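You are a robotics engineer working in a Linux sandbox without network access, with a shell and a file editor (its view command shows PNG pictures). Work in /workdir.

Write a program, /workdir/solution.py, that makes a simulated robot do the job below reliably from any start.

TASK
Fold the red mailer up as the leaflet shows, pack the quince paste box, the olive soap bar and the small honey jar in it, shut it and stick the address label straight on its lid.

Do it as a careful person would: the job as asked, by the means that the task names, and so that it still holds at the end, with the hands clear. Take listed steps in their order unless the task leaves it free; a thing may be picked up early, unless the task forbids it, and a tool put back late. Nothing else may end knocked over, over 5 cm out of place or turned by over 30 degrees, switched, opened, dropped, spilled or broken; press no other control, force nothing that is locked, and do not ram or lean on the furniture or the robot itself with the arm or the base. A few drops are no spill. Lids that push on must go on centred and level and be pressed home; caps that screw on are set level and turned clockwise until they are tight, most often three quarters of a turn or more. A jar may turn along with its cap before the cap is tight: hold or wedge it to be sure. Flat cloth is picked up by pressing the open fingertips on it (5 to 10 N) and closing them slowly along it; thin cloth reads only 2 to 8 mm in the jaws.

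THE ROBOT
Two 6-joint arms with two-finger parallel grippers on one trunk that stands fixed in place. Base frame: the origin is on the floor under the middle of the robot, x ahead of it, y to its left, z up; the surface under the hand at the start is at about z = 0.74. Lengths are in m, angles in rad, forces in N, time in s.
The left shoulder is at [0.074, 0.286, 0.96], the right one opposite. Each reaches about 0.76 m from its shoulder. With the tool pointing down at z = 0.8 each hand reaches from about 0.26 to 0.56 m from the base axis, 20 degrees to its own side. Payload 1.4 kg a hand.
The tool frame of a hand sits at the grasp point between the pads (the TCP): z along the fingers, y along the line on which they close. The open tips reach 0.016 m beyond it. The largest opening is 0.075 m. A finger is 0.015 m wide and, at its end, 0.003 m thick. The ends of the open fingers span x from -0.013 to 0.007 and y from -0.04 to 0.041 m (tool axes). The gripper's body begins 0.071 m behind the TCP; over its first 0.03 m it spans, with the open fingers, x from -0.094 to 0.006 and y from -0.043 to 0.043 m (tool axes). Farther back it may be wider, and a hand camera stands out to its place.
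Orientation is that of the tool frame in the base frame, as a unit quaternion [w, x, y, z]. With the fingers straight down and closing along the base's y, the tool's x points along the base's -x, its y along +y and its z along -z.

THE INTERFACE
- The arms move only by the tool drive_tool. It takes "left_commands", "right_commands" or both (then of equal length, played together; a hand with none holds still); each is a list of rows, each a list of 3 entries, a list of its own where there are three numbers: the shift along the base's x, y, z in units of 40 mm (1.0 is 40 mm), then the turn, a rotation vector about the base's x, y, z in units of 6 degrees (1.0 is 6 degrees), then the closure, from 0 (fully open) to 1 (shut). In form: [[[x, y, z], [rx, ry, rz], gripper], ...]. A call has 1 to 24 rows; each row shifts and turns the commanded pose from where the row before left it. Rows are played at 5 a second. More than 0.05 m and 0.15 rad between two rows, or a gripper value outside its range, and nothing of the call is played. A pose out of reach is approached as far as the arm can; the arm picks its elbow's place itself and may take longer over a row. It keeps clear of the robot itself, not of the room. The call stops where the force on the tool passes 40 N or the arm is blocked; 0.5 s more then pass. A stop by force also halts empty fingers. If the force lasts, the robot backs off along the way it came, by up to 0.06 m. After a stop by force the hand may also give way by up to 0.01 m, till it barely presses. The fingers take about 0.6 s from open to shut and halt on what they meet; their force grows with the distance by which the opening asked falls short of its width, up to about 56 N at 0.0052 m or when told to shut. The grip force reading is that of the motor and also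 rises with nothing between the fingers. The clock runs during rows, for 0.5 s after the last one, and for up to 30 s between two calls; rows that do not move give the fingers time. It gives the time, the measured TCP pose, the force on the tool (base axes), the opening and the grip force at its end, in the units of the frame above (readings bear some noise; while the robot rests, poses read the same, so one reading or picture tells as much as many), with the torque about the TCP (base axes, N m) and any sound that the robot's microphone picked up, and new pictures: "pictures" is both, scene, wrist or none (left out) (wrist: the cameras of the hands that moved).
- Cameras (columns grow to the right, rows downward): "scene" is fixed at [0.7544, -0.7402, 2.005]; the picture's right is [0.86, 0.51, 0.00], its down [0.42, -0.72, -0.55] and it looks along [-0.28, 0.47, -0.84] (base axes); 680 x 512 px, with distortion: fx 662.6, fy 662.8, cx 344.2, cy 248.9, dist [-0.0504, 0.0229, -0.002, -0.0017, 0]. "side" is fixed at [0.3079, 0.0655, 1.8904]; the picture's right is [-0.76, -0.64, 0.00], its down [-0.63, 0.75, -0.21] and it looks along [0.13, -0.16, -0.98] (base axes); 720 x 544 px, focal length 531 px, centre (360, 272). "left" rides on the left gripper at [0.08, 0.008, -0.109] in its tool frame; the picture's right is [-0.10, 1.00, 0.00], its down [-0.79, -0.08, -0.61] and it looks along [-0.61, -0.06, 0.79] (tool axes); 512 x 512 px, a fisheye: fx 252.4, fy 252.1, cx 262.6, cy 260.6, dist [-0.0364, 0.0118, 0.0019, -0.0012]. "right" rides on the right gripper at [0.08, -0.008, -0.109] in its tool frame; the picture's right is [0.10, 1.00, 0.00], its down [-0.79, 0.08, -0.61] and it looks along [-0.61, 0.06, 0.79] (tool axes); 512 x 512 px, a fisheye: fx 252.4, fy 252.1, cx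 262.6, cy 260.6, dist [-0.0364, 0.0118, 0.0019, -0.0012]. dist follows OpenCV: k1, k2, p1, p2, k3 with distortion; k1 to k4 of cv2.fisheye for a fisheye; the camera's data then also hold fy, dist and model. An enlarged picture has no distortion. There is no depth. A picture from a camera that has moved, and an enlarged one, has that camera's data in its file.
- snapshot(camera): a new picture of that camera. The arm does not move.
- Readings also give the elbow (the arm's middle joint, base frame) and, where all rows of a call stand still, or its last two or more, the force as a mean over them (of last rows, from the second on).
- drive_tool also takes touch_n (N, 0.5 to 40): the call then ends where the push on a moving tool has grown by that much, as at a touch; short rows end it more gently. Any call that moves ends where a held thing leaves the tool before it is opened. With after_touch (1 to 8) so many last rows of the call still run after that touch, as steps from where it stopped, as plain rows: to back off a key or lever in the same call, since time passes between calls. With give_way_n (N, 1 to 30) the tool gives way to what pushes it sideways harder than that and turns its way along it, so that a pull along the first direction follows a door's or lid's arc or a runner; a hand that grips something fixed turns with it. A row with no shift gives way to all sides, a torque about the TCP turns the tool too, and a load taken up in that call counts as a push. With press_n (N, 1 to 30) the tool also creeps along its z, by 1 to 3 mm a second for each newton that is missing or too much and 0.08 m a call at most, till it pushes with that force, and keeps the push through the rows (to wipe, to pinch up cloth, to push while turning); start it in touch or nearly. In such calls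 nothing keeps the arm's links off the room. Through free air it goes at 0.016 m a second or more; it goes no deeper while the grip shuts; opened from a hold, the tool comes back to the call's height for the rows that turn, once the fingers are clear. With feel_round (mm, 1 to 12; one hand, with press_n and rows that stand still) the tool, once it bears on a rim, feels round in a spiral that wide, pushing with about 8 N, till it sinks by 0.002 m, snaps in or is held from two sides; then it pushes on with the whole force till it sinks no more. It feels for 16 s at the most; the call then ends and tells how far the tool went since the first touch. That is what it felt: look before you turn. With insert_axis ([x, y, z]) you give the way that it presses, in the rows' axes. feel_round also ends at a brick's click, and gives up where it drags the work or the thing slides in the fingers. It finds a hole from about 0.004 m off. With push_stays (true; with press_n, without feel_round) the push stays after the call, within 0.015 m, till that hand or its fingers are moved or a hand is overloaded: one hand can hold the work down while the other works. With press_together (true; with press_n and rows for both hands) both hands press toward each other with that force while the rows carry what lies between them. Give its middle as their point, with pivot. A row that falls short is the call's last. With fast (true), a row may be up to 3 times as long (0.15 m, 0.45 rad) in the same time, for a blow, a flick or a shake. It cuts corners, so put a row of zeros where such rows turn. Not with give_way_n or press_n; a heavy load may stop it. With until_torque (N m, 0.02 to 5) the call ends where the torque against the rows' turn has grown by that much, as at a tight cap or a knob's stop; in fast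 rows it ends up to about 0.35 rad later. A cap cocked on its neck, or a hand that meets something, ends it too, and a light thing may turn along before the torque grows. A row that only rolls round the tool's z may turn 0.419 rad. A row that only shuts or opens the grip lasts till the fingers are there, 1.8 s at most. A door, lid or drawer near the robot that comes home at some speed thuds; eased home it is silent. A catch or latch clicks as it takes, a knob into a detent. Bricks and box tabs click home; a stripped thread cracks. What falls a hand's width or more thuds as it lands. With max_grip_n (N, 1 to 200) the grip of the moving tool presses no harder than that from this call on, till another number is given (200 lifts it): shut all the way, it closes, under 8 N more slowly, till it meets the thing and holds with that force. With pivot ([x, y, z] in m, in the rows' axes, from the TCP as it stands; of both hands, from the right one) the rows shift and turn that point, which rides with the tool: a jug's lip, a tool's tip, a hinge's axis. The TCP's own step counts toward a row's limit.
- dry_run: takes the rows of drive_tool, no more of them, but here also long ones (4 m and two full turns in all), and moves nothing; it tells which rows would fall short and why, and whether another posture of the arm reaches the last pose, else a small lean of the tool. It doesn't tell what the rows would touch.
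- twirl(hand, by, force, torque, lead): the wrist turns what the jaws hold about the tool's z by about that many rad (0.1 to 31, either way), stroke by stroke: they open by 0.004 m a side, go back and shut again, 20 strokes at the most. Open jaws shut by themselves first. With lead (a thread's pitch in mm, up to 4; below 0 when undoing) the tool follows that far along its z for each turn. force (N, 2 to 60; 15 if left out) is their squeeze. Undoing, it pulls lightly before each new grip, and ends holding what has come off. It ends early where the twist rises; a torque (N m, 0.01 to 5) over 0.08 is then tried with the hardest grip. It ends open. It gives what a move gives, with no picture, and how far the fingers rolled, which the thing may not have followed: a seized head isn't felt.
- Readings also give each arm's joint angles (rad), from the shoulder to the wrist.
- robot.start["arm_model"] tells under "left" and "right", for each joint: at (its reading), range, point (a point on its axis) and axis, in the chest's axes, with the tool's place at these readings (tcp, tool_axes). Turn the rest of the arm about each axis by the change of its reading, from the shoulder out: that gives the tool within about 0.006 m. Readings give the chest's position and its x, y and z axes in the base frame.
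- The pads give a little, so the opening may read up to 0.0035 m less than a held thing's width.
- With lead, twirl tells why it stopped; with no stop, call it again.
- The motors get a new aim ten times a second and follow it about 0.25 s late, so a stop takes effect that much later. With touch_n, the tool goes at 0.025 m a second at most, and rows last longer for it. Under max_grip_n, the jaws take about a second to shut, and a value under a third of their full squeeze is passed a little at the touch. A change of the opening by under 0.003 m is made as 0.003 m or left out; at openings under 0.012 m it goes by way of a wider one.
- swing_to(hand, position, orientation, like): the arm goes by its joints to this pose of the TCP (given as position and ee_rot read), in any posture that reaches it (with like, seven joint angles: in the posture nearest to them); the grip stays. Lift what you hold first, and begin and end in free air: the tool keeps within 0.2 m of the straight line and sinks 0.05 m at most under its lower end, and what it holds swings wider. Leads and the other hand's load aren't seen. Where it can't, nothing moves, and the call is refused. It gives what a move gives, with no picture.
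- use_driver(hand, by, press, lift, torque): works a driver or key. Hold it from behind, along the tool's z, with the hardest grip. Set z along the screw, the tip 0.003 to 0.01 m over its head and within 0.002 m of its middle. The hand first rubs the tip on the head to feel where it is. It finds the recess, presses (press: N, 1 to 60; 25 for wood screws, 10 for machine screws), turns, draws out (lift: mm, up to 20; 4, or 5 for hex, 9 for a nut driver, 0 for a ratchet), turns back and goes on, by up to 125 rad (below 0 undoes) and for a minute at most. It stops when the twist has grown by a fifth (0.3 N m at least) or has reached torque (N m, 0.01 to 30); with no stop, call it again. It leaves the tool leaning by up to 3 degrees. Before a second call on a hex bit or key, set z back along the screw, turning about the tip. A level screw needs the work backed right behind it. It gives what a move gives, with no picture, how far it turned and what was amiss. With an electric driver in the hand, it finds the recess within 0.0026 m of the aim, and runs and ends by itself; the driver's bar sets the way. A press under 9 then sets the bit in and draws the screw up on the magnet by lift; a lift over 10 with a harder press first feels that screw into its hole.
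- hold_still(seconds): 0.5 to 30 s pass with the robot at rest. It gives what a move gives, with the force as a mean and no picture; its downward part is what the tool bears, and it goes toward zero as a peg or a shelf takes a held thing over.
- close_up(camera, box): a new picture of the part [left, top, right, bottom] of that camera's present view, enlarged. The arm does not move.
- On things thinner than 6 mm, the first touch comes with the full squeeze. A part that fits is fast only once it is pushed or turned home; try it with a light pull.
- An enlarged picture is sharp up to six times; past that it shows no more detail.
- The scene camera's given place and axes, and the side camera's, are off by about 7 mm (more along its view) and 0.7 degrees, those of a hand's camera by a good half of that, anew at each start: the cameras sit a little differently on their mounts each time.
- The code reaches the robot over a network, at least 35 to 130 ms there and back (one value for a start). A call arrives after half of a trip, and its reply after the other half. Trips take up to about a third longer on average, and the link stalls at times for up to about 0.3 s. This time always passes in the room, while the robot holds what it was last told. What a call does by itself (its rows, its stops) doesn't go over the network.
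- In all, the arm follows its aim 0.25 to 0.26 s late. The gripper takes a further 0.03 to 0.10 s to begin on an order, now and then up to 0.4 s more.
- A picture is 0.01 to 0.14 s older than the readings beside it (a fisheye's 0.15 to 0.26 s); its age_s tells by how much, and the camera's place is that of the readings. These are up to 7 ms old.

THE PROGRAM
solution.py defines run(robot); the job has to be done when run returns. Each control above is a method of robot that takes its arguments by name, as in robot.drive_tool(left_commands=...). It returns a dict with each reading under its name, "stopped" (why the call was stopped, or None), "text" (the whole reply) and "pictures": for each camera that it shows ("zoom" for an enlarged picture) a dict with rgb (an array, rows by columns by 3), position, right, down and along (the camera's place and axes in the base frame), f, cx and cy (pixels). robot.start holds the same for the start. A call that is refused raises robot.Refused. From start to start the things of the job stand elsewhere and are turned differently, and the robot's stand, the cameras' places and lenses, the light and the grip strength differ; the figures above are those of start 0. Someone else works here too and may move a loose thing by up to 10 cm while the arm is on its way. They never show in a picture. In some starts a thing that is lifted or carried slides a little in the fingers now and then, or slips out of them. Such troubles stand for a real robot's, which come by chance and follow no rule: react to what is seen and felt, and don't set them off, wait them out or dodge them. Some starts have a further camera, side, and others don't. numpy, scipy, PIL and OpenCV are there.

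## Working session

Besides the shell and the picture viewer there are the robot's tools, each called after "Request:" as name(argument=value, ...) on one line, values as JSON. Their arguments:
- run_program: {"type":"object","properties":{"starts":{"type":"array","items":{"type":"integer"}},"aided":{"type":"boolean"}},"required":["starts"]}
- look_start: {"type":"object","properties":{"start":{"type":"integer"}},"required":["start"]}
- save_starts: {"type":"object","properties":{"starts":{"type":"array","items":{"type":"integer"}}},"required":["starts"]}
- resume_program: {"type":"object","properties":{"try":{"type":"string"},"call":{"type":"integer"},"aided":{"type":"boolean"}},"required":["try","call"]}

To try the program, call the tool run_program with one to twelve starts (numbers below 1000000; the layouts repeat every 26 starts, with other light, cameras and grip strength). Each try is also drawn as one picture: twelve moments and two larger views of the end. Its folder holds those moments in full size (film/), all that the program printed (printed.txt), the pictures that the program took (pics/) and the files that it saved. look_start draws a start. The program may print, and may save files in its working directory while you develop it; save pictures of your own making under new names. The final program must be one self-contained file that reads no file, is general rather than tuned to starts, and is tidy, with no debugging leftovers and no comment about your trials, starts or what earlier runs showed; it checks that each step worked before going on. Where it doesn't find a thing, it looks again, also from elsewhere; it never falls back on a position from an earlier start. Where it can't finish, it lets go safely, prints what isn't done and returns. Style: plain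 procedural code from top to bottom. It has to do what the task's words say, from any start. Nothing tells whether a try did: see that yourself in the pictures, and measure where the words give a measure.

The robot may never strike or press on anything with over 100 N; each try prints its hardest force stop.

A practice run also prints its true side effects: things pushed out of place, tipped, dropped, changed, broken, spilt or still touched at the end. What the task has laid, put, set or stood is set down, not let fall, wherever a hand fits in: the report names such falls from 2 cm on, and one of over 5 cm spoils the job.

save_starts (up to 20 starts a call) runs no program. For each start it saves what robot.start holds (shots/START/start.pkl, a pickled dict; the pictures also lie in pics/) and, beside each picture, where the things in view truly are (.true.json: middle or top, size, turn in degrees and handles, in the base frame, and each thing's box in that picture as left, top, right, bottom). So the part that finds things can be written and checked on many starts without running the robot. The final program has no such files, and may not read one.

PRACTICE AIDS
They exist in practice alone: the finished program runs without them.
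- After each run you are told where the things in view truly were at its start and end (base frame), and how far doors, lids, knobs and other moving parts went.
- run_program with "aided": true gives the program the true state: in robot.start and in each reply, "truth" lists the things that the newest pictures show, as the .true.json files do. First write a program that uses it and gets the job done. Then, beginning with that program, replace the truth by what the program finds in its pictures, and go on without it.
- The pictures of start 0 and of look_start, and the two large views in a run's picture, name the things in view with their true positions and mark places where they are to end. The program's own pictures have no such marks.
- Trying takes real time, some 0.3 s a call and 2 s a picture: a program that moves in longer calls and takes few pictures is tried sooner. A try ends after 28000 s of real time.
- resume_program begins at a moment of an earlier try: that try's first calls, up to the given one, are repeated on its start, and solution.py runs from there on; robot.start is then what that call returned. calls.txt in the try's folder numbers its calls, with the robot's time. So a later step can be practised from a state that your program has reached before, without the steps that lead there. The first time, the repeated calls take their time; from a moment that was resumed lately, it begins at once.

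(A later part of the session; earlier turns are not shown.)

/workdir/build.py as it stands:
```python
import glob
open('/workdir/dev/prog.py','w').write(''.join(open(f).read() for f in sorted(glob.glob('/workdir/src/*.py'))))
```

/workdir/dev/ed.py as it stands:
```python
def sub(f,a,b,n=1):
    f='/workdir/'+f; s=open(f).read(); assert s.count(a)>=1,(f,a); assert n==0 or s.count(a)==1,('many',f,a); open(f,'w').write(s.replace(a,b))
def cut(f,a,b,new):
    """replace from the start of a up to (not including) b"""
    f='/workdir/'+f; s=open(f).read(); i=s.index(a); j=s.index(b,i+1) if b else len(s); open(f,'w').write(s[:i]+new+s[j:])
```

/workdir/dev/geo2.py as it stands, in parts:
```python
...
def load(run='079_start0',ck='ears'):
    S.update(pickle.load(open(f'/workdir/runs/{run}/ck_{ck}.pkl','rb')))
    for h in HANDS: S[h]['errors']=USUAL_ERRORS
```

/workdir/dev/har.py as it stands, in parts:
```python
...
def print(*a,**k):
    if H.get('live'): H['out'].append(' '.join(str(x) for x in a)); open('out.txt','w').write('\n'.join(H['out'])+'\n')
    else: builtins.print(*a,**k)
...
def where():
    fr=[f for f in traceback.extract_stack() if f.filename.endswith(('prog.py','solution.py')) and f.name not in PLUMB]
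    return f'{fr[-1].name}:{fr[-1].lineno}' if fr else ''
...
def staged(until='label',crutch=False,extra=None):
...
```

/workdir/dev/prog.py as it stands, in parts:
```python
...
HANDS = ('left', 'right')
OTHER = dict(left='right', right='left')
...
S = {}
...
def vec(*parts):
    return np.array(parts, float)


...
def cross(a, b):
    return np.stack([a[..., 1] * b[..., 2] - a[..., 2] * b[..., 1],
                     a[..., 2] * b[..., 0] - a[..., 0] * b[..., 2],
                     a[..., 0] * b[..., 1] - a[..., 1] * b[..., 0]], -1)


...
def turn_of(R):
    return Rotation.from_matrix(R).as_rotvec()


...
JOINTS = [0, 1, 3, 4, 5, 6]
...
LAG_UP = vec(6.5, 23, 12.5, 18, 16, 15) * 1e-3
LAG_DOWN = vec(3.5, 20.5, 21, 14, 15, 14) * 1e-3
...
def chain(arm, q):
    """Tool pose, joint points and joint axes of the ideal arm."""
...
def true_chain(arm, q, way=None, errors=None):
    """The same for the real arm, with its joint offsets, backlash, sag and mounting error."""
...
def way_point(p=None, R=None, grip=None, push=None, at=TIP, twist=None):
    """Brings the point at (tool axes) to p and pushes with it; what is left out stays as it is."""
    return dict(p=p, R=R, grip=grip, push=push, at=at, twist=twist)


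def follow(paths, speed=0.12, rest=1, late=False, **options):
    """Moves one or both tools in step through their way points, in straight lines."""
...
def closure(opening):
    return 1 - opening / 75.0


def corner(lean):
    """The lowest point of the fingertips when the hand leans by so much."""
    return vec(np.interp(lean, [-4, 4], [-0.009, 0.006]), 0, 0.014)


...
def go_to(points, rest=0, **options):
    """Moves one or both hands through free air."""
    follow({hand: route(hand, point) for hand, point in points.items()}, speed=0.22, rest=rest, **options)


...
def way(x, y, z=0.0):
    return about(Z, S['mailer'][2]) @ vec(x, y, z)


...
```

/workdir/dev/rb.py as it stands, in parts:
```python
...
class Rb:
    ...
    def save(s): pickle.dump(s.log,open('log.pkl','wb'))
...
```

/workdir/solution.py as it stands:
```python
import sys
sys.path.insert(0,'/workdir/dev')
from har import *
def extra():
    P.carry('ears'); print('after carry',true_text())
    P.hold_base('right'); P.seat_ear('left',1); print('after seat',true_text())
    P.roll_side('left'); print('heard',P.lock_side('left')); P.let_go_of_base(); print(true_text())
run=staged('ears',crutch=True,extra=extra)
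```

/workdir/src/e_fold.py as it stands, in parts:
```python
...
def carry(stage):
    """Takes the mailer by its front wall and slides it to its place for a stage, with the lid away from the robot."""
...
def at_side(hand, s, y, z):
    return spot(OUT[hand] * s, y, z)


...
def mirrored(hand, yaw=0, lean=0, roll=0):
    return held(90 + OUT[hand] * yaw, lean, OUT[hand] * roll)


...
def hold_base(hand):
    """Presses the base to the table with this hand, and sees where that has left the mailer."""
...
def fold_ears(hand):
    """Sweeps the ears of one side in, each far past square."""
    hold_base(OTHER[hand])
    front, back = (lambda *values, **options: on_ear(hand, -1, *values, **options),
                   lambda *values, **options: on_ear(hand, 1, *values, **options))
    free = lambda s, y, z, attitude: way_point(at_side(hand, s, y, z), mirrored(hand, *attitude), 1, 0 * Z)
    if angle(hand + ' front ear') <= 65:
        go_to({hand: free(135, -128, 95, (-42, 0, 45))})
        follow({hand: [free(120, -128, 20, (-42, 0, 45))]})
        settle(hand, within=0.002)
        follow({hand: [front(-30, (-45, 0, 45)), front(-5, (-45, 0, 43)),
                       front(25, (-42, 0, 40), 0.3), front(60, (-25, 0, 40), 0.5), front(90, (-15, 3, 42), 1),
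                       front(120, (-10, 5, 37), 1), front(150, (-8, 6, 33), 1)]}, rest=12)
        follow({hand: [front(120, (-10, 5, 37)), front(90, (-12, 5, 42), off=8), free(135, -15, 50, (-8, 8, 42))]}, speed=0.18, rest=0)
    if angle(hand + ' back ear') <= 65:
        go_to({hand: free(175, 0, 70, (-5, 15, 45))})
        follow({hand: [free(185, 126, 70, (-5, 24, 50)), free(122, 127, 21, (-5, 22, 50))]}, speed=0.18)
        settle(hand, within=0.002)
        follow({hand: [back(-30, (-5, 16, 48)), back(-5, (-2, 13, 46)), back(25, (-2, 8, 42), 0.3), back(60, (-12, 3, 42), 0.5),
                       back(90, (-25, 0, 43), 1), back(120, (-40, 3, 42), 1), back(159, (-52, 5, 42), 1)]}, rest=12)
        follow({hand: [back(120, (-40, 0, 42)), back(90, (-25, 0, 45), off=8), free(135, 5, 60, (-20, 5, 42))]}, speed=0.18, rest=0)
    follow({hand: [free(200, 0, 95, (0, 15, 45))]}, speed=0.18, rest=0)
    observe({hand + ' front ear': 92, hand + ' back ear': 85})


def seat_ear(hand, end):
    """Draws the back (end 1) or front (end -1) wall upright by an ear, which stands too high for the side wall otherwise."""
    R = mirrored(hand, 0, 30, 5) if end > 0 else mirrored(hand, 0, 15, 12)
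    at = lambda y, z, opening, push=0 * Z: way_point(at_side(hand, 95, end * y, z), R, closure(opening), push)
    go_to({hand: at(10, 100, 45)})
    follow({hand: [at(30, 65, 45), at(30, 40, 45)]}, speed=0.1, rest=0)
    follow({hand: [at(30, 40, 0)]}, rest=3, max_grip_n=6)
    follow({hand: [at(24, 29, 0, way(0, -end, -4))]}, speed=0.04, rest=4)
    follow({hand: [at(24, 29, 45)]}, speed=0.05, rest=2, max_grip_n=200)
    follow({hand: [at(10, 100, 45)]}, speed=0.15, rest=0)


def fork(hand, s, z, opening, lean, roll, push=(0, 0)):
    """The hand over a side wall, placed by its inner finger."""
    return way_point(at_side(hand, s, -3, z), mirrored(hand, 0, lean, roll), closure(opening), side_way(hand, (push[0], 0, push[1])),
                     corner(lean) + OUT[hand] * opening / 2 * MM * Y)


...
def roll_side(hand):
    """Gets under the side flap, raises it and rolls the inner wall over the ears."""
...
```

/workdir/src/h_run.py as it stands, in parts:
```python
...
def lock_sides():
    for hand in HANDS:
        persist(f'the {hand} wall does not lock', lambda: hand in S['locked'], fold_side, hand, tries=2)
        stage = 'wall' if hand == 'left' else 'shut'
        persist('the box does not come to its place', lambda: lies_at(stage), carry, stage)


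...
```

```bash
cd /workdir; cat dev/har.py; cat dev/ed.py; cat dev/lg.py; nproc
```

```text
"""dev harness around prog.py"""
import pickle,time,sys,functools,traceback,glob,os,builtins
import numpy as np, cv2
import prog as P
from prog import *
np.set_printoptions(precision=1,suppress=True,linewidth=220)
SHORT=dict(zip(['front','back','left front ear','right front ear','left back ear','right back ear','left outer','left top','left inner','right outer','right top','right inner','lid','left wing','right wing','tuck'],'F B lf rf lb rb LO LT LI RO RT RI lid lw rw tk'.split()))
TRUE=dict(zip(SHORT,['front wall','back wall','left front ear','right front ear','left back ear','right back ear','left outer wall','left wall top','left inner wall','right outer wall','right wall top','right inner wall','lid','left lid wing','right lid wing','tuck flap']))
H={'shots':[],'log':[],'out':[]}
def print(*a,**k):
    if H.get('live'): H['out'].append(' '.join(str(x) for x in a)); open('out.txt','w').write('\n'.join(H['out'])+'\n')
    else: builtins.print(*a,**k)
class Spy:
    def __init__(s,robot,n0=0): s._r=robot; s.n=n0; s.start=robot.start; s.Refused=robot.Refused; s.truth={}; s.t0=time.time(); s.note(robot.start)
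    def note(s,r):
        for t in r.pop('truth',[]): s.truth[t['name'].replace('red mailer ','')]=dict(t,n=s.n)
    def __getattr__(s,k):
        f=getattr(s._r,k)
        def g(**a):
            r=f(**a); s.n+=1; s.note(r)
            if k=='snapshot': H['picture']=r['pictures'][a['camera']]
            if r.get('stopped'): print('  !! call',s.n,where(),r['stopped'][11:75],[r[h+'_ft_force'] for h in HANDS] if 'limit' in r['stopped'] else '')
            for line in r.get('text','').split('\n'):
                if 'out of reach' in line and k!='dry_run': print('  !! call',s.n,where(),line[:200])
                elif k in('drive_tool','hold_still') and not line.startswith(('left','right','chest','time','stopped','stops so')) and line.strip(): print('  ~~ call',s.n,where(),line[:100])
            if k=='drive_tool': H['log'].append((s.n,where(),r['time_s'],{h:(true_chain(S[h],np.array(r[h+'_joint angles'])[JOINTS])[0]-aimed(h)[0],r[h+'_gripper_width']) for h in HANDS},true_text(),r.get('left_joint angles'),r.get('right_joint angles'),{h:dict({k:np.copy(S[h][k]) for k in('aim','sent','way','trim','push','errors')},force=r[h+'_ft_force'],rows=a.get(h+'_commands')) for h in HANDS},r.get('stopped')))
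            return r
        return g
PLUMB={'g','send','follow','move','go_to','travel','settle','photograph','wrapped','<listcomp>','<dictcomp>','where','attempt','<lambda>','shot'}
def where():
    fr=[f for f in traceback.extract_stack() if f.filename.endswith(('prog.py','solution.py')) and f.name not in PLUMB]
    return f'{fr[-1].name}:{fr[-1].lineno}' if fr else ''
def true_state():
    T=S['robot'].truth; m=T.get('red mailer'); x=np.full(19,np.nan)
    if not m: return x
    x[:3]=*m['centre'][:2],m['yaw']
    for k,v in TRUE.items():
        if v in T and T[v]['n']>=m['n']-1: x[SLOT[k]]=T[v]['now']
    return x
def angle_text(x): return ' '.join(f'{v}={x[SLOT[k]]:.0f}' for k,v in SHORT.items() if abs(x[SLOT[k]])>.5)
def true_text():
    x=true_state(); return '' if np.isnan(x[0]) else f'[{x[0]*1000:.0f} {x[1]*1000:.0f} {x[2]:.0f}] '+angle_text(x)
def ck(name):
    d={k:v for k,v in S.items() if k!='robot'}; d['n']=S['robot'].n; d['gauge']=H.get('gauge')
    d['stage']=name; pickle.dump(d,open(f'ck_{name}.pkl','wb')); print(f'== ck {name} call {d["n"]} t={S["reading"].get("time_s")} real={time.time()-S["robot"].t0:.0f}',flush=True)
def hook(name,after):
    f=getattr(P,name)
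    @functools.wraps(f)
    def wrapped(*a,**k):
        r=f(*a,**k); after(r,*a,**k); return r
    setattr(P,name,wrapped)
def keep(view,camera):
    H['shots'].append(dict(n=S['robot'].n,tag=where(),camera=camera,picture=H['picture'],meta={k:view[k] for k in('arm','q','way','mount','p','R') if k in view},truth=dict(S['robot'].truth),true=true_state(),belief=S.get('mailer',np.zeros(19)).copy(),arm={k:np.copy(S[camera][k]) for k in('aim','trim','way','sent','errors')} if camera in HANDS else None))
hook('photograph',keep)
def main(f,resume=None):
    def run(robot):
        H['shots'].clear(); H['log'].clear()
        if resume:
            d=pickle.load(open(resume,'rb')); S.clear(); S.update(d); H['gauge']=d.get('gauge'); S['robot']=Spy(robot,d['n'])
            if 'left_position' in robot.start: S['reading']={**S['reading'],**robot.start}
        else: P.begin(Spy(robot))
        try: f(S['robot'])
        except Exception as e: print(''.join(traceback.format_tb(e.__traceback__)[-3:]),repr(e))
        finally:
            pickle.dump(H['shots'],open('shots.pkl','wb')); pickle.dump(H['log'],open('log.pkl','wb')); ck('z')
    return run
def load_view(s):
    v=new_view(s['picture']); v.update(s['meta']); return v

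def to_belief(x):
    b,t=H['gauge']; dy=wrap(b[2]-t[2]); x=x.copy(); x[:2]=b[:2]+(about(Z,dy)@vec(*(x[:2]-t[:2]),0))[:2]; x[2]+=dy; return x
def caller():
    return '/'.join(f.name for f in traceback.extract_stack() if f.filename.endswith('prog.py') and f.name not in PLUMB|{'persist','observe','measure_mailer'})[-40:]
def measured(fit,views,state,slots,wide=False):
    H['shots'][-1]['asked']=(len(views),state.copy(),list(slots),wide)
    t=true_state(); s=f'{S["robot"].n} {caller().split("/",1)[-1]} n{fit["fitting"]} {fit["share"]:.2f}'
    if np.isnan(t[0]) or H.get('gauge') is None: return print(s,f'<{fit["state"][0]*1000:.0f} {fit["state"][1]*1000:.0f} {fit["state"][2]:.0f}>',angle_text(fit['state']))
    t=to_belief(t); e=fit['state']-t; e[2]=wrap(e[2])
    print(s,f'e({e[0]*1000:.0f} {e[1]*1000:.0f} {e[2]:.1f})',' '.join(f'{v}{e[SLOT[k]]:+.0f}' for k,v in SHORT.items() if abs(e[SLOT[k]])>3.5),short_true())
    if H.get('crutch'):
        bad=np.abs(e)>np.r_[.008,.008,3,[7]*16]
        if bad.any() or fit['share']<=.55: print('   crutch'); fit['state']=np.where(np.isnan(t),state,t); fit['state'][2]=state[2]+wrap(t[2]-state[2]); fit['share']=1; fit['fitting']=200
def short_true():
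    x=true_state(); old=H.get('last',np.zeros(19)); ch=np.abs(x-old)>1.5; H['last']=np.where(ch,x,old)
    return f'[{x[0]*1000:.0f} {x[1]*1000:.0f} {x[2]:.0f}] '+' '.join(f'{v}={x[SLOT[k]]:.0f}' for k,v in SHORT.items() if ch[SLOT[k]])
hook('measure_mailer',measured)
def found(place,name):
    t=S['robot'].truth.get(name); s=f'{S["robot"].n} found {name[:6]} {place*[1000,1000,1]}'
    if t and H.get('gauge') is not None:
        e=place-to_belief(vec(*t['centre'][:2],t['yaw']+90*(name==LABEL))); s+=f' e({e[0]*1000:.0f} {e[1]*1000:.0f} {wrap(e[2],180)*(name!=JAR):.1f})'
    print(s)
hook('find',found)
def gauge(r,*a):
    t=true_state()
    if not np.isnan(t[0]): H['gauge']=S['mailer'][:3].copy(),t[:3]; print('gauge',(H['gauge'][0]-t[:3])*[1000,1000,1])
hook('calibrate',gauge)
hook('back_off',lambda r:print('  back_off',caller()))
hook('lift_edge',lambda r,*a:r or print('  edge missed'))
STAGES=[('cal',lambda:P.calibrate(9))]+[(k,lambda f=f:getattr(P,f)()) for k,f in dict(clear='clear_the_table',walls='raise_walls',ears='turn_in_ears',sides='lock_sides',packed='pack_goods',shut='shut_box',label='stick_label').items()]
def staged(until='label',crutch=False,extra=None):
    def run(robot):
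        H.update(shots=[],log=[],out=[],live=True,crutch=crutch,gauge=None); names=[k for k,_ in STAGES]; first=0
        if robot.start.get('time_s',0)>0:
            for f in sorted(glob.glob('/workdir/runs/*/ck_*.pkl'),reverse=True)[:600]:
                d=pickle.load(open(f,'rb'))
                if d.get('stage') in names and all(d['reading'].get(k)==robot.start.get(k) for k in('time_s','left_joint angles','right_joint angles')): break
            else: builtins.print('no checkpoint',robot.start.get('time_s')); return
            S.clear(); S.update(d); H['gauge']=d['gauge']; S['robot']=Spy(robot,d['n']); first=names.index(d['stage'])+1; print('resumed',f)
        else: P.begin(Spy(robot))
        try:
            for k,f in STAGES[first:names.index(until)+1]: f(); ck(k)
            if extra: extra()
            builtins.print('done',until)
        except Exception as e:
            print('>'.join(f'{f.name}:{f.lineno}' for f in traceback.extract_tb(e.__traceback__)[2:]),repr(e)); builtins.print(repr(e))
        finally:
            pickle.dump(H['shots'],open('shots.pkl','wb')); pickle.dump(H['log'],open('log.pkl','wb')); ck('z')
    return run
def sub(f,a,b,n=1):
    f='/workdir/'+f; s=open(f).read(); assert s.count(a)>=1,(f,a); assert n==0 or s.count(a)==1,('many',f,a); open(f,'w').write(s.replace(a,b))
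def cut(f,a,b,new):
    """replace from the start of a up to (not including) b"""
    f='/workdir/'+f; s=open(f).read(); i=s.index(a); j=s.index(b,i+1) if b else len(s); open(f,'w').write(s[:i]+new+s[j:])
"""lg.py run first last [keys]: tips in the true box frame and true angles, call by call"""
import sys,pickle,re; sys.path.insert(0,'/workdir/dev')
from har import *
run=sys.argv[1]; C=pickle.load(open(f'/workdir/runs/{run}/ck_z.pkl','rb')); S.update(C); H['gauge']=C['gauge']; keys=sys.argv[4].split(',') if len(sys.argv)>4 else None; old={}; oq={}
for l in pickle.load(open(f'/workdir/runs/{run}/log.pkl','rb')):
    if int(sys.argv[2])<=l[0]<=int(sys.argv[3]):
        m=re.match(r'\[(.*)\] ?(.*)',l[4]); x=vec(*map(float,m[1].split()))*[MM,MM,1]; B,o=box_frame(*to_belief(x)); s=''
        for h,q in zip(HANDS,l[5:7]):
            p,R=true_chain(S[h],np.array(q)[JOINTS])[:2]; t=B.T@(p+R@TIP-o)*1000
            if t[2]<170 and np.abs(t-oq.get(h,1e3)).max()>1.5:
                oq[h]=t; s+=f' {h[0]}({t[0]:.0f} {t[1]:.0f} {t[2]:.0f})'
                if l[3]: e=B.T@l[3][h][0]*1000; s+=f'e({e[0]:.0f} {e[1]:.0f} {e[2]:.0f})w{l[3][h][1]*1000:.0f}'
        A=dict(a.split('=') for a in m[2].split()); A['box']=m[1]
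        print(l[0],l[1].split(':')[0][:10]+s,' '.join(f'{k}={v}' for k,v in A.items() if v!='nan' and old.get(k)!=v and (not keys or k in keys))); old.update({k:v for k,v in A.items() if v!='nan'})
2
```

```bash
cd /workdir; cat > /tmp/e1.py <<'E'
import sys; sys.path.insert(0,'/workdir/dev')
from ed import *
cut('src/e_fold.py','def seat_ear(','def fork(','''def seat_back_ear(hand):
    """Draws the back wall upright by its ear, which stands too high for the side wall otherwise."""
    at = lambda y, z, opening, push=0 * Z: way_point(at_side(hand, 95, y, z), mirrored(hand, 0, 30, 5), closure(opening), push)
    go_to({hand: at(10, 100, 45)})
    follow({hand: [at(30, 65, 45), at(30, 40, 45)]}, speed=0.1, rest=0)
    follow({hand: [at(30, 40, 0)]}, rest=3, max_grip_n=6)
    follow({hand: [at(24, 29, 0, way(0, -1, -4))]}, speed=0.04, rest=4)
    follow({hand: [at(24, 29, 45)]}, speed=0.05, rest=2, max_grip_n=200)
    follow({hand: [at(10, 100, 45)]}, speed=0.15, rest=0)


''')
sub('src/e_fold.py','''    hold_base(OTHER[hand])
    roll_side(hand)
''','''    if S['locked']:
        hold_base(OTHER[hand])
    else:
        carry('ears')
        hold_base(OTHER[hand])
        seat_back_ear(hand)
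    roll_side(hand)
''')
sub('src/h_run.py','fold_side, hand, tries=2','fold_side, hand, tries=1')
E
python3 /tmp/e1.py; python3 build.py; cat > solution.py <<'E'
import sys
sys.path.insert(0,'/workdir/dev')
from har import *
run=staged('shut',crutch=True)
E
```

```text
(no output)
```

Request:
resume_program(try="081_start9", call=403, aided=true)

```text
start 9: the program ran to its end; ended at 1369 s after 338 calls; force stops 0; side effects: none; picture: runs/083_start9/film.png
truly, at the start (base frame, m): red mailer middle [0.554, -0.001, 0.741], turned 65.0 degrees; quince paste box middle [0.501, 0.35, 0.749], turned 169.0 degrees; red mailer inside top [0.55, 0.0, 0.743], turned 65.0 degrees; olive soap bar middle [0.68, 0.29, 0.749], turned 136.0 degrees; small honey jar middle [0.423, -0.263, 0.759], turned 22.0 degrees; address label middle [0.667, -0.373, 0.815], turned -55.0 degrees; red mailer left lid wing middle [0.339, -0.021, 0.741], turned to 0.0 degrees (shut 90.0, open 0.0); red mailer left back ear middle [0.418, -0.072, 0.741], turned to 0.0 degrees (shut 90.0, open 0.0); red mailer left inner wall middle [0.468, -0.181, 0.741], turned to 0.0 degrees (shut 90.0, open 0.0); red mailer left wall top middle [0.483, -0.15, 0.741], turned to 0.0 degrees (shut 90.0, open 0.0); red mailer left outer wall middle [0.498, -0.119, 0.741], turned to 0.0 degrees (shut 90.0, open 0.0); red mailer lid middle [0.387, 0.078, 0.741], turned to -0.0 degrees (shut 90.0, open 0.0); red mailer back wall middle [0.469, 0.039, 0.741], turned to -0.0 degrees (shut 90.0, open 0.0); red mailer tuck flap middle [0.308, 0.116, 0.741], turned to -0.0 degrees (shut 90.0, open 0.0); red mailer left front ear middle [0.584, -0.151, 0.741], turned to -0.0 degrees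 (shut 90.0, open 0.0); red mailer right lid wing middle [0.434, 0.178, 0.741], turned to 0.0 degrees (shut 90.0, open 0.0)
truly, at the end (base frame, m): red mailer middle [0.417, 0.023, 0.741], turned -94.0 degrees; quince paste box middle [0.425, 0.07, 0.752], turned 177.0 degrees; red mailer inside top [0.421, 0.023, 0.743], turned -94.0 degrees; olive soap bar middle [0.397, -0.002, 0.752], turned 86.0 degrees; small honey jar middle [0.447, -0.018, 0.762], turned 33.0 degrees; address label middle [0.667, -0.373, 0.815], turned -55.0 degrees; red mailer left wall top middle [0.423, 0.118, 0.805], turned to 88.7 degrees (shut 90.0, open 0.0); red mailer left lid wing middle [0.495, 0.129, 0.865], turned to -1.4 degrees (shut 90.0, open 0.0); red mailer left outer wall middle [0.423, 0.122, 0.773], turned to 89.6 degrees (shut 90.0, open 0.0); red mailer left inner wall middle [0.423, 0.115, 0.774], turned to 90.6 degrees (shut 90.0, open 0.0); red mailer right lid wing middle [0.48, -0.091, 0.865], turned to 0.0 degrees (shut 90.0, open 0.0); red mailer left back ear middle [0.457, 0.116, 0.772], turned to 89.5 degrees (shut 90.0, open 0.0); red mailer right wall top middle [0.411, -0.072, 0.804], turned to 93.7 degrees (shut 90.0, open 0.0); red mailer right outer wall middle [0.41, -0.075, 0.773], turned to 89.6 degrees (shut 90.0, open 0.0); red mailer right inner wall middle [0.411, -0.068, 0.773], turned to 85.7 degrees (shut 90.0, open 0.0); red mailer right back ear middle [0.445, -0.074, 0.772], turned to 89.5 degrees (shut 90.0, open 0.0)
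truly, parts that move: red mailer left lid wing turns from 90 (shut) to 0 (open) degrees: 0 at the start, -1.7 to 0 on the way, -1.4 at the end; red mailer left back ear turns from 90 (shut) to 0 (open) degrees: 0 at the start, 0 to 90.7 on the way, 89.5 at the end; red mailer left inner wall turns from 90 (shut) to 0 (open) degrees: 0 at the start, 0 to 108.7 on the way, 90.6 at the end; red mailer left wall top turns from 90 (shut) to 0 (open) degrees: 0 at the start, 0 to 98.6 on the way, 88.7 at the end; red mailer left outer wall turns from 90 (shut) to 0 (open) degrees: 0 at the start, 0 to 90.4 on the way, 89.6 at the end; red mailer lid turns from 90 (shut) to 0 (open) degrees: -0 at the start, -8.1 to -0 on the way, -7.6 at the end; red mailer back wall turns from 90 (shut) to 0 (open) degrees: -0 at the start, -0 to 92.2 on the way, 89.4 at the end; red mailer tuck flap turns from 90 (shut) to 0 (open) degrees: -0 at the start, -0 to 10.9 on the way, 10.8 at the end
Trouble('the left wing does not stay bent')
```

```bash
cd /workdir; cat runs/083_start9/out.txt | cut -c1-200
```

```text
resumed /workdir/runs/081_start9/ck_ears.pkl
420 fold_side/carry n550 0.94 e(0 0 0.2)  [473 40 -90] F=89 lf=95 rf=95 lb=82 rb=84 LI=16 lid=-7 tk=11
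429 fold_side/hold_base n255 0.95 e(1 0 0.5)  [473 40 -90] B=84 RI=10
  !! call 448 roll_side:1518 row 2 (left hand): the held thing left the tool; the commanded p 
  ~~ call 457 lock_side:1539 heard: click, click
464 fold_side n540 0.88 e(1 -1 -0.3) lf+6 lb-7 [474 39 -90] lf=90 lb=90 LO=90 LT=89 LI=91
473 fold_side/hold_base n238 0.90 e(-0 -0 -0.2) LO+4 [474 39 -90] B=88
  ~~ call 490 lock_side:1539 heard: click, click
501 fold_side n520 0.86 e(1 -0 0.0)  [475 39 -90] rf=90 RO=90 RT=95
515 carry n507 0.86 e(2 -1 0.4)  [431 24 -90] RI=86
== ck sides call 516 t=955.8 real=252
518 found quince [498. 420.   0.] e(-4 2 0.5)
540 pack n475 0.85 e(1 -1 0.0)  [426 32 -93] 
547 found olive  [671.4 288.1 -42.8] e(-3 0 1.8)
549 found olive  [671.4 287.6 -45. ] e(-3 -0 -0.5)
569 found olive  [572.8 381.5   0. ] e(-3 1 -0.5)
573 found olive  [574.5 382.3   0.8] e(-1 1 0.3)
577 found olive  [567.5 381.3   0. ] e(-8 0 -0.5)
600 pack n476 0.86 e(1 -1 0.5)  [421 32 -94] 
607 found small  [ 375.  -297.7    0. ] e(0 2 -0.0)
618 found small  [ 388.5 -295.9    0. ] e(1 1 -0.0)
629 found small  [ 401.3 -293.4    0. ] e(-0 -1 -0.0)
639 found small  [ 416.3 -291.9    0. ] e(3 1 -0.0)
  !! call 646 pick_up:1019 row 3 (right hand): the held thing left the tool; the commanded  
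650 found small  [ 428.3 -292.2    0. ] e(-2 -0 -0.0)
672 pack n496 0.86 e(1 -1 0.7)  [421 32 -94] 
== ck packed call 677 t=1232.5 real=491
681 crease_wing/hold_rim n249 0.87 e(2 -1 0.8)  [421 32 -94] rb=90
  back_off shut_box
692 shut_box n517 0.83 e(1 -1 0.7) rf-6 RT+6 [419 28 -94] 
697 crease_wing/hold_rim n254 0.85 e(2 -0 1.0) rf-6 rb-6 RT+6 [419 28 -94] 
  back_off shut_box
708 shut_box n517 0.82 e(1 -1 0.6) rf-7 RT+6 [419 27 -94] 
   crutch
713 crease_wing/hold_rim n253 0.84 e(2 -1 0.9) rb-6 [419 27 -94] 
  back_off shut_box
724 shut_box n507 0.83 e(1 -1 0.8)  [418 26 -94] 
729 crease_wing/hold_rim n256 0.84 e(2 -1 1.0) rb-9 [418 26 -94] 
   crutch
  back_off shut_box
740 shut_box n525 0.83 e(1 -1 0.6) RT+6 [417 23 -94] 
shut_box:1810>persist:1179 Trouble('the left wing does not stay bent')
== ck z call 741 t=1369.0 real=638
```

```bash
cd /workdir; python3 dev/lg.py 083_start9 677 692 lw,lid; python3 - <<'E'
import sys,pickle; sys.path.insert(0,'/workdir/dev')
from har import *
C=pickle.load(open('runs/083_start9/ck_z.pkl','rb')); S.update(C)
for l in pickle.load(open('runs/083_start9/log.pkl','rb')):
    if 606<=l[0]<=660:
        p,R=true_chain(S['right'],np.array(l[6])[JOINTS])[:2]
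        print(l[0],l[1],(p+R@corner(40))*1000,'e',l[3]['right'][0]*1000,'w',round(l[3]['right'][1]*1000,1),np.round(R[:,2],2).tolist())
E
```

```text
677 stow lid=-8 lw=-1
678 hold_rim r(167 -28 83)e(3 -10 -12)w40 
679 hold_rim r(94 -20 36)e(-1 -2 -10)w41 
680 observe 
682 stow 
683 back_off 
684 back_off r(94 -20 33)e(-1 -2 -12)w41 
685 back_off 
686 back_off r(93 -20 31)e(-0 1 -2)w56 
687 back_off r(135 -34 68)e(-2 2 -0)w56 
688 back_off 
689 stow 
690 observe 
606 look_at:954 [ 390.9 -303.5  865.7] e [-4.  -3.3 -5.2] w 75.1 [0.24, -0.02, -0.97]
608 pick_up:1011 [ 366.8 -299.3  809.8] e [-6.  -2.7 -5.3] w 61.9 [0.63, -0.01, -0.78]
610 pick_up:1016 [ 357.1 -301.4  777.6] e [-12.1  -1.7 -11.7] w 61.9 [0.6, -0.01, -0.8]
611 pick_up:1017 [ 373.5 -298.8  790.6] e [ 2.3  0.1 -0.3] w 61.9 [0.65, 0.01, -0.76]
612 pick_up:1017 [ 372.1 -299.6  790.9] e [ 1.6 -0.8  0.4] w 61.9 [0.65, 0.01, -0.76]
613 pick_up:1017 [ 367.8 -295.4  790. ] e [-1.8  2.6  0. ] w 61.9 [0.64, 0.02, -0.77]
614 pick_up:1018 [ 362.1 -295.2  745.9] e [-7.4  2.8 -8.3] w 61.9 [0.62, 0.02, -0.78]
615 pick_up:1019 [ 363.7 -294.9  746.8] e [-5.9  3.1 -7.5] w 0.0 [0.63, 0.02, -0.78]
616 pick_up:1024 [ 371.3 -294.5  824.7] e [ 1.   3.5 -0.6] w 62.3 [0.65, 0.02, -0.76]
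617 look_at:954 [ 388.5 -294.6  863.9] e [-6.1  1.1 -7.5] w 75.1 [0.24, 0.01, -0.97]
619 pick_up:1011 [ 381.1 -294.2  810.6] e [-5.2  0.1 -4.6] w 61.9 [0.63, 0.01, -0.78]
621 pick_up:1016 [ 373.3 -296.9  777.2] e [-11.6   0.6 -12.1] w 61.9 [0.6, 0.0, -0.8]
622 pick_up:1017 [ 386.6 -299.1  788.7] e [-0.3 -1.7 -2.2] w 61.9 [0.65, 0.0, -0.76]
623 pick_up:1017 [ 386.6 -298.   790.5] e [ 0.5 -1.  -0. ] w 61.9 [0.65, 0.01, -0.76]
624 pick_up:1017 [ 387.4 -294.1  791. ] e [1.3 1.5 0.5] w 61.9 [0.65, 0.02, -0.76]
625 pick_up:1018 [ 376.  -291.9  744.5] e [-9.2  3.8 -9.7] w 61.9 [0.62, 0.02, -0.78]
626 pick_up:1019 [ 376.6 -291.9  743.8] e [ -8.7   3.7 -10.5] w 0.0 [0.62, 0.02, -0.78]
627 pick_up:1024 [ 383.1 -293.2  825.8] e [-2.9  2.6  0.5] w 62.5 [0.65, 0.02, -0.76]
628 look_at:954 [ 404.7 -291.2  866.5] e [-3.5  2.2 -4.8] w 74.5 [0.24, 0.01, -0.97]
630 pick_up:1011 [ 393.5 -291.9  809.5] e [-5.6 -0.3 -5.7] w 62.5 [0.63, 0.01, -0.78]
632 pick_up:1016 [ 383.4 -292.9  777.2] e [-12.7  -0.5 -12.2] w 62.5 [0.6, 0.01, -0.8]
633 pick_up:1017 [ 396.6 -292.4  787.8] e [-1.3 -0.3 -3.1] w 62.5 [0.65, 0.02, -0.76]
634 pick_up:1017 [ 397.2 -291.4  790.6] e [-0.   0.2  0.1] w 62.5 [0.65, 0.02, -0.76]
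635 pick_up:1018 [ 388.9 -291.7  745.7] e [-7.4 -0.1 -8.6] w 62.5 [0.62, 0.02, -0.78]
636 pick_up:1019 [ 390.2 -291.7  746.4] e [-6.2 -0.1 -7.9] w 12.2 [0.63, 0.02, -0.78]
637 pick_up:1024 [ 395.9 -289.1  822. ] e [-1.3  2.6 -3.4] w 62.3 [0.65, 0.02, -0.76]
638 look_at:954 [ 415.1 -288.2  864.9] e [-5.9  2.6 -6.4] w 75.1 [0.24, 0.01, -0.97]
640 pick_up:1011 [ 409.6 -288.   812.3] e [-4.5  1.5 -2.9] w 61.9 [0.63, 0.02, -0.77]
642 pick_up:1016 [ 397.8 -290.8  778.7] e [-12.6   2.  -10.7] w 61.9 [0.6, 0.02, -0.8]
643 pick_up:1017 [ 413.1 -291.9  789.7] e [ 0.7  0.8 -1.3] w 61.9 [0.66, 0.02, -0.76]
644 pick_up:1017 [ 411.6 -292.7  791.5] e [-0.2  0.1  0.9] w 61.9 [0.65, 0.02, -0.76]
645 pick_up:1018 [ 403.2 -293.   745.6] e [-7.6 -0.3 -8.7] w 61.9 [0.62, 0.02, -0.78]
646 pick_up:1019 [ 406.4 -292.6  746.9] e [-4.6  0.1 -7.4] w 16.7 [0.64, 0.02, -0.77]
647 pick_up:1019 [ 406.4 -294.2  746.9] e [-4.6 -1.6 -7.4] w 0.0 [0.64, 0.02, -0.77]
648 pick_up:1024 [ 413.6 -292.7  827.5] e [2. 0. 2.] w 62.5 [0.65, 0.03, -0.76]
649 look_at:954 [ 435.4 -290.3  871.4] e [-0.8 -1.2  0.1] w 75.1 [0.26, 0.02, -0.97]
651 pick_up:1011 [ 424.1 -290.   814.9] e [-2.1  0.2 -0.4] w 61.9 [0.64, 0.03, -0.76]
653 pick_up:1016 [ 419.1 -291.6  780.6] e [-7.6 -0.6 -8.9] w 61.9 [0.62, 0.03, -0.79]
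654 pick_up:1017 [ 429.9 -292.2  789.7] e [ 1.5 -0.3 -1.4] w 61.9 [0.65, 0.02, -0.76]
655 pick_up:1017 [ 429.8 -292.3  791.2] e [ 2.  -0.4  0.5] w 61.9 [0.65, 0.02, -0.76]
656 pick_up:1017 [ 427.9 -292.4  792. ] e [ 0.3 -0.5  1.4] w 61.9 [0.65, 0.01, -0.76]
657 pick_up:1018 [ 424.9 -290.7  750.6] e [-2.1  1.1 -3.8] w 61.9 [0.64, 0.02, -0.77]
658 pick_up:1019 [ 426.3 -291.5  751.3] e [-0.8  0.5 -3.1] w 36.5 [0.64, 0.01, -0.77]
659 pick_up:1021 [ 428.5 -291.4  779.2] e [ 0.9  0.6 -1.2] w 36.5 [0.64, 0.01, -0.77]
660 pack:1592 [ 430.1 -290.9  854.4] e [1.9 0.4 0.1] w 36.5 [0.65, 0.01, -0.76]
```

```bash
cd /workdir; python3 - <<'E'
import sys,pickle; sys.path.insert(0,'/workdir/dev')
from har import *
C=pickle.load(open('runs/083_start9/ck_z.pkl','rb')); S.update(C)
for l in pickle.load(open('runs/083_start9/log.pkl','rb')):
    if 608<=l[0]<=626 or 678<=l[0]<=679:
        a=l[7]['right']; q=np.array(l[6])[JOINTS]
        p,R,points,axes=chain(S['right'],q)
        g=(axes*cross(p+R@vec(-.044,0,-.1)-points,-9*Z)).sum(1)
        print(l[0],l[1][:8],'q-aim',((q-a['aim'])*1000).round().astype(int),'sent-q',((a['sent']-q)*1000).round().astype(int),'way',a['way'].round(1),'g',g.round(1)[1:4], np.round(q,2).tolist())
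E
```

```text
608 pick_up: q-aim [  4   5  11   4  19 -16] sent-q [  2 -26   1 -18  -3  17] way [ 1.  -1.   1.  -1.   1.   0.1] g [2.3 2.4 0.8] [0.02, -0.03, 2.65, -0.19, 1.6, -0.05]
610 pick_up: q-aim [ 10  25  11  17  24 -10] sent-q [-13  -2   1 -31 -28  -4] way [-1.   1.   1.  -1.  -0.3 -1. ] g [2.3 2.  0.8] [0.01, 0.09, 2.7, -0.32, 1.59, -0.05]
611 pick_up: q-aim [  1   8  -2 -12  -1  -7] sent-q [-14 -25 -17 -18 -27  20] way [-1.  -1.  -1.  -1.  -0.3  1. ] g [2.3 2.2 0.8] [0.0, 0.07, 2.69, -0.35, 1.57, -0.04]
612 pick_up: q-aim [-4  3 -4 -2 -2  5] sent-q [-10 -29 -15  17 -26  14] way [-1.  -1.  -1.   1.  -0.3  1. ] g [2.3 2.2 0.8] [-0.0, 0.07, 2.69, -0.34, 1.57, -0.03]
613 pick_up: q-aim [ 8 -6  3  6 -2  1] sent-q [ -2 -23   8  11 -26 -13] way [ 1.  -1.   1.   1.  -0.3 -1. ] g [2.3 2.2 0.8] [0.01, 0.06, 2.7, -0.33, 1.57, -0.04]
614 pick_up: q-aim [ 9 25  6  0 -2 -4] sent-q [ -3  -3   5 -14 -22  -7] way [ 1.   1.   1.  -1.  -0.2 -0.9] g [2.3 1.6 0.8] [0.02, 0.28, 2.74, -0.56, 1.57, -0.04]
615 pick_up: q-aim [ 9 25  7 -9 -4 -5] sent-q [ -3  -3   4  -5 -20  -6] way [ 1.   1.   1.  -1.  -0.2 -0.9] g [2.3 1.6 0.8] [0.02, 0.28, 2.74, -0.57, 1.56, -0.04]
616 pick_up: q-aim [ 11   4   4 -14  -3  -5] sent-q [ -7 -24 -25  32 -20  -7] way [ 0.7 -1.  -1.   1.  -0.3 -1. ] g [2.3 2.5 0.8] [0.02, -0.08, 2.63, -0.14, 1.56, -0.05]
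617 look_at: q-aim [  2   8  19  -3  -7 -11] sent-q [  4  15 -40  21   1  12] way [ 1.   1.  -1.   1.   0.2  0. ] g [3.  2.4 0.3] [0.01, 0.25, 1.94, 0.7, 1.56, -0.04]
619 pick_up: q-aim [ 4  5  6 10  6 -3] sent-q [  2 -26   6 -24   4  13] way [ 1.  -1.   1.  -1.   0.9  0.7] g [2.4 2.4 0.8] [0.02, 0.02, 2.6, -0.18, 1.58, -0.03]
621 pick_up: q-aim [ 8 27 10 16 10  0] sent-q [-11  -4   3 -30 -15 -12] way [-0.9  1.   1.  -1.  -0.3 -0.8] g [2.4 2.1 0.8] [0.02, 0.15, 2.64, -0.32, 1.58, -0.04]
622 pick_up: q-aim [ -1   8   6 -17   6  -7] sent-q [-10 -26 -25 -14 -22  -5] way [-0.9 -1.  -1.  -1.  -0.3 -0.8] g [2.5 2.2 0.8] [0.01, 0.13, 2.64, -0.35, 1.57, -0.05]
623 pick_up: q-aim [-3  1 -1 -2 -2 -7] sent-q [ -8 -27 -25  17 -20  20] way [-0.9 -1.  -1.   1.  -0.3  1. ] g [2.5 2.2 0.8] [0.0, 0.12, 2.63, -0.33, 1.57, -0.04]
624 pick_up: q-aim [ 4  1 -3 -2 -1  3] sent-q [  2 -28 -23  19 -21  17] way [ 1.  -1.  -1.   1.  -0.3  1. ] g [2.5 2.2 0.8] [0.02, 0.12, 2.63, -0.33, 1.57, -0.03]
625 pick_up: q-aim [ 10  27  14 -10  -1  11] sent-q [ -5  -4  -2  -4 -17   8] way [ 1.   1.   1.  -1.  -0.2  1. ] g [2.4 1.7 0.8] [0.02, 0.32, 2.68, -0.55, 1.57, -0.02]
626 pick_up: q-aim [ 11  33  16 -22   1  11] sent-q [ -6 -10  -4   8 -19   8] way [ 1.   1.   1.  -1.  -0.2  1. ] g [2.4 1.6 0.8] [0.02, 0.32, 2.68, -0.56, 1.57, -0.02]
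678 hold_rim q-aim [  5   9   7  55  34 -11] sent-q [  1  14   6 -69 -49  26] way [ 1.  1.  1. -1. -1.  1.] g [2.7 1.9 0.6] [0.08, 0.36, 2.44, -0.26, 0.78, 0.55]
679 hold_rim q-aim [ 10  25 -15  20  18  -7] sent-q [ -2  70  36 155 165 -49] way [ 1.  1. -1. -1.  1.  1.] g [3.  1.6 0.8] [0.3, 0.62, 2.4, -0.68, 0.91, 0.78]
```

```bash
cd /workdir; cat > dev/lagfit.py <<'E'
import sys,pickle,glob; sys.path.insert(0,'/workdir/dev')
from har import *
D=[]
for f in sorted(glob.glob('/workdir/runs/*/log.pkl'))[-40:]:
    L=pickle.load(open(f,'rb'))
    if not L or len(L[0])<8: continue
    C=pickle.load(open(f.replace('log','ck_z'),'rb')); S.update(C); prev=None
    for l in L:
        for i,h in enumerate(HANDS):
            a=l[7][h]
            if prev is None or a['rows'] is None or l[8] or np.abs(a['push']).max()>0: continue
            q=np.array(l[5+i])[JOINTS]; q0=np.array(prev[5+i])[JOINTS]
            p,R,points,axes=chain(S[h],q)
            if p[2]<0.85 and not l[1].startswith('pick_up'): continue
            if l[1].startswith(('crease','enter','shut','hold_rim','raise','lock','roll','back_off')): continue
            lev=lambda P:(axes*cross(P-points,-Z)).sum(1)
            D.append(dict(run=f.split('/')[-2],h=h,y=a['sent']-q,way=a['way'],dq=q-q0,q=q,err=q-a['aim'],hand=lev(p+R@vec(-.044,0,-.1)),wrist=lev(points[3]),elbow=lev(points[2]),n=l[0],tag=l[1],z=p[2]))
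        prev=l
pickle.dump(D,open('/tmp/lag.pkl','wb')); print(len(D),sorted(set(d['run'] for d in D)))
E
python3 dev/lagfit.py; python3 - <<'E'
import pickle,numpy as np
np.set_printoptions(precision=1,suppress=True,linewidth=200)
D=pickle.load(open('/tmp/lag.pkl','rb'))
A={k:np.array([d[k] for d in D]) for k in D[0]}
import cv2
from PIL import Image,ImageDraw
im=Image.new('RGB',(1200,700),'white'); dr=ImageDraw.Draw(im)
for j in range(6):
    ox,oy=(j%3)*400,(j//3)*350
    m=(np.abs(A['way'][:,j])>.99)&(A['dq'][:,j]*A['way'][:,j]>.01)
    x=A['hand'][m,j] if j not in(0,5) else A['q'][m,j]
    if j==1: x=A['hand'][m,j]*1.0+A['wrist'][m,j]*.8+A['elbow'][m,j]*1.2
    y=A['y'][m,j]*1000; w=A['way'][m,j]
    lo,hi=x.min(),x.max()
    for v in(-40,-20,0,20,40): dr.line([ox,oy+175-v*3.5,ox+390,oy+175-v*3.5],fill=(200,200,200))
    for a,b,c in zip(x,y,w):
        px,py=ox+10+(a-lo)/(hi-lo)*370,oy+175-np.clip(b,-48,48)*3.5; dr.ellipse([px-1,py-1,px+1,py+1],fill='red' if c>0 else 'blue')
    dr.text((ox+5,oy+3),f'j{j} {lo:.2f}..{hi:.2f}',fill='black')
im.save('/tmp/lag.png')
E
```

```text
1257 ['080_start0', '080_start12', '080_start16', '080_start2', '080_start9', '081_start0', '081_start12', '081_start9', '082_start9', '083_start9']
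```

View /tmp/lag.png

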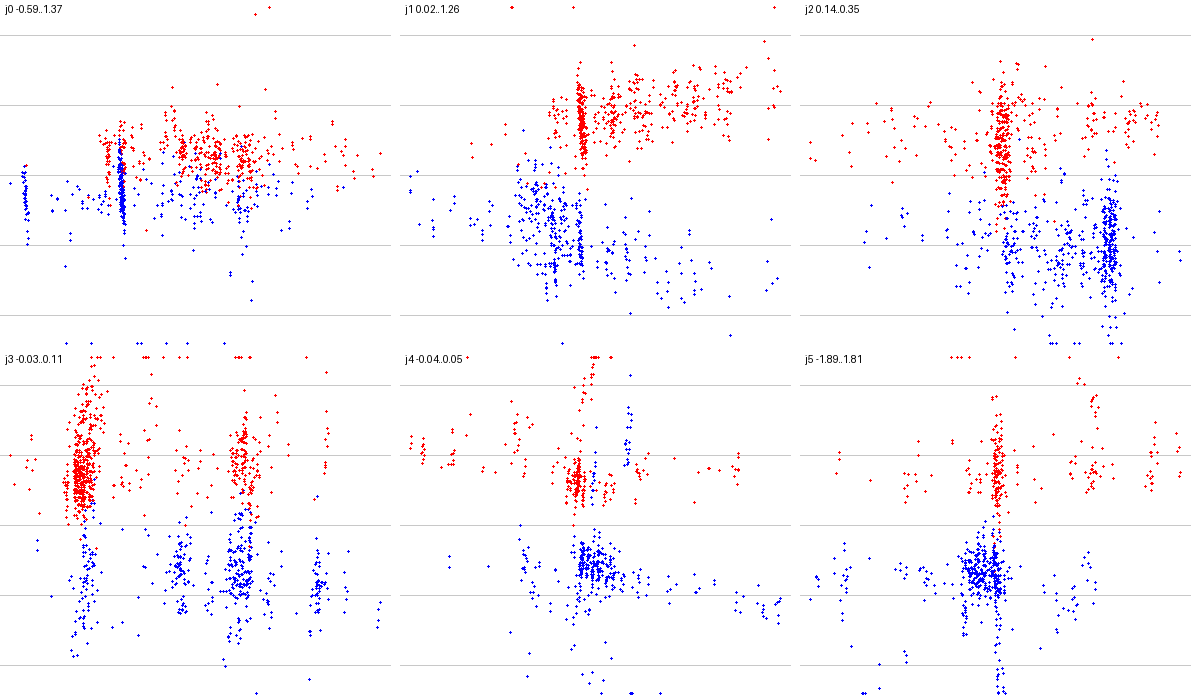

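```bash
cd /workdir; python3 - <<'E'
import pickle,numpy as np,sys
sys.path.insert(0,'/workdir/dev')
from har import *
D=pickle.load(open('/tmp/lag.pkl','rb'))
for run in '081_start9','083_start9','081_start0','081_start12':
  C=pickle.load(open(f'runs/{run}/ck_z.pkl','rb')); S.update(C)
  print(run,[(l[0],l[8][:12]) for l in pickle.load(open(f'runs/{run}/log.pkl','rb')) if l[8]])
  for h in HANDS:
    R=[]
    for d in D:
        if d['run']==run and d['h']==h:
            lag=d['way']*np.where(d['way']>0,LAG_UP,LAG_DOWN)
            a=chain(S[h],d['q']+d['y']); b=chain(S[h],d['q']+lag)
            R.append(np.r_[d['n'],(b[0]-a[0])*1000,np.degrees(turn_of(b[1]@a[1].T))])
    R=np.array(R)
    for k in range(0,800,80):
        m=(R[:,0]>=k)&(R[:,0]<k+80)
        if m.sum()>3: print('  ',h,k,m.sum(),np.median(R[m,1:],0))
E
grep -n "448" runs/083_start9/calls.txt | cut -c1-400; python3 - <<'E'
import pickle
for l in pickle.load(open('/workdir/runs/083_start9/log.pkl','rb')):
    if l[8]: print(l[0],l[8])
E
```

```text
081_start9 [(336, 'stopped in r')]
   left 0 25 [ 0.1  0.5  0.8 -0.2  0.2 -0.2]
   left 80 10 [-1.2 -0.4  0.8  0.2  0.  -0.3]
   left 160 10 [-1.6 -0.8 -1.5  0.1  0.4 -0.4]
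   left 240 13 [-0.2  0.1 -1.3  0.1  0.1 -0.2]
   left 320 13 [-1.   0.4 -0.9  0.2  0.5 -0.1]
   left 400 10 [-0.4  0.4 -1.1  0.4  0.4 -0.1]
   right 0 18 [-0.9  0.5 -1.  -0.1  0.2  0.2]
   right 80 18 [-1.2  0.7 -0.7 -0.1  0.5  0.1]
   right 160 11 [-2.8 -0.2 -1.  -0.1  0.5  0. ]
   right 240 10 [-0.3 -0.   0.1  0.2  0.1  0.1]
   right 320 12 [-0.2 -0.3 -0.9  0.   0.3  0.1]
   right 400 10 [ 1.4  0.  -0.9  0.   0.1  0.1]
   right 480 4 [ 1.3 -0.1  0.1  0.1 -0.1 -0.3]
083_start9 [(448, 'stopped in r'), (646, 'stopped in r')]
   left 400 10 [-0.1 -0.8 -1.9  0.2  0.3 -0.2]
   left 480 35 [-0.3 -3.6 -2.3 -0.1  0.4 -0.3]
   left 560 23 [-1.4 -2.6 -2.2  0.   0.4 -0.3]
   left 640 18 [-1.2  0.7 -0.6  0.3  0.5 -0.1]
   left 720 8 [-0.2  0.4  1.   0.3  0.3  0.1]
   right 400 10 [-2.1 -1.5 -4.3 -0.6  0.4  0.2]
   right 480 6 [-5.   0.1 -5.7 -0.7  1.2  0.5]
   right 560 29 [-5.1 -0.4 -5.2 -0.6  1.2  0. ]
   right 640 27 [-0.8  1.2 -2.1  0.   0.4 -0.1]
   right 720 6 [-1.1  2.2 -0.5  0.1  0.4 -0.2]
081_start0 [(158, 'stopped in r'), (179, 'stopped in r'), (283, 'stopped in r'), (362, 'stopped in r')]
   left 0 26 [-0.7  0.3 -1.2  0.2  0.  -0. ]
   left 80 18 [-1.   0.3 -1.1 -0.1  0.2  0. ]
   left 160 11 [-1.1  0.7 -1.5  0.1  0.1 -0. ]
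   left 240 16 [-0.2 -0.1 -1.6  0.2  0.4  0.3]
   left 320 10 [-2.1 -1.2 -1.3  0.1  0.9 -0.2]
   right 0 17 [-0.1  0.6 -1.1 -0.   0.  -0. ]
   right 80 9 [-1.1  1.1 -1.6  0.1  0.7  0. ]
   right 160 11 [-0.6  1.3 -2.3  0.   0.6 -0. ]
   right 240 13 [-0.1  1.8 -0.2 -0.2  0.1  0. ]
   right 320 6 [-1.6 -0.3 -2.  -0.5  0.6  0.1]
   right 400 4 [-0.3  1.1 -2.4 -0.3 -0.1 -0.3]
081_start12 [(279, 'stopped in r')]
   left 0 27 [-1.3 -1.5 -2.2 -0.   0.2 -0.3]
   left 80 20 [-2.2 -0.4 -0.8  0.2  0.1 -0.1]
   left 160 10 [-1.8 -0.5 -1.1  0.1  0.5 -0.2]
   left 240 8 [-3.   0.  -1.4  0.1  0.7 -0. ]
   left 320 15 [-0.9  0.9 -1.7  0.2  0.3  0.1]
   left 400 14 [-1.5  0.6 -1.3  0.1  0.6 -0.2]
   left 480 6 [-1.5 -0.2 -2.3  0.2  0.7 -0.2]
   right 0 18 [ 0.3 -0.  -1.6 -0.   0.2 -0. ]
   right 80 10 [-0.8  0.7 -1.7 -0.1  0.4 -0.3]
   right 160 10 [-0.1 -0.1 -1.3 -0.   0.7 -0.2]
   right 240 10 [-0.3  0.1 -3.5 -0.2  0.6 -0.2]
   right 320 12 [-0.8  0.8  0.2 -0.2  0.3  0. ]
   right 400 13 [-0.7  0.7 -0.3 -0.2  0.5  0.2]
   right 480 9 [ 0.2  0.6 -0.3 -0.1  0.1  0.1]
248:248 448.2 s drive_tool
448:448 825.5 s drive_tool
448 stopped in row 2 (left hand): the held thing left the tool; the commanded pose is now the measured one
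646 stopped in row 3 (right hand): the held thing left the tool; the commanded pose is now the measured one
```

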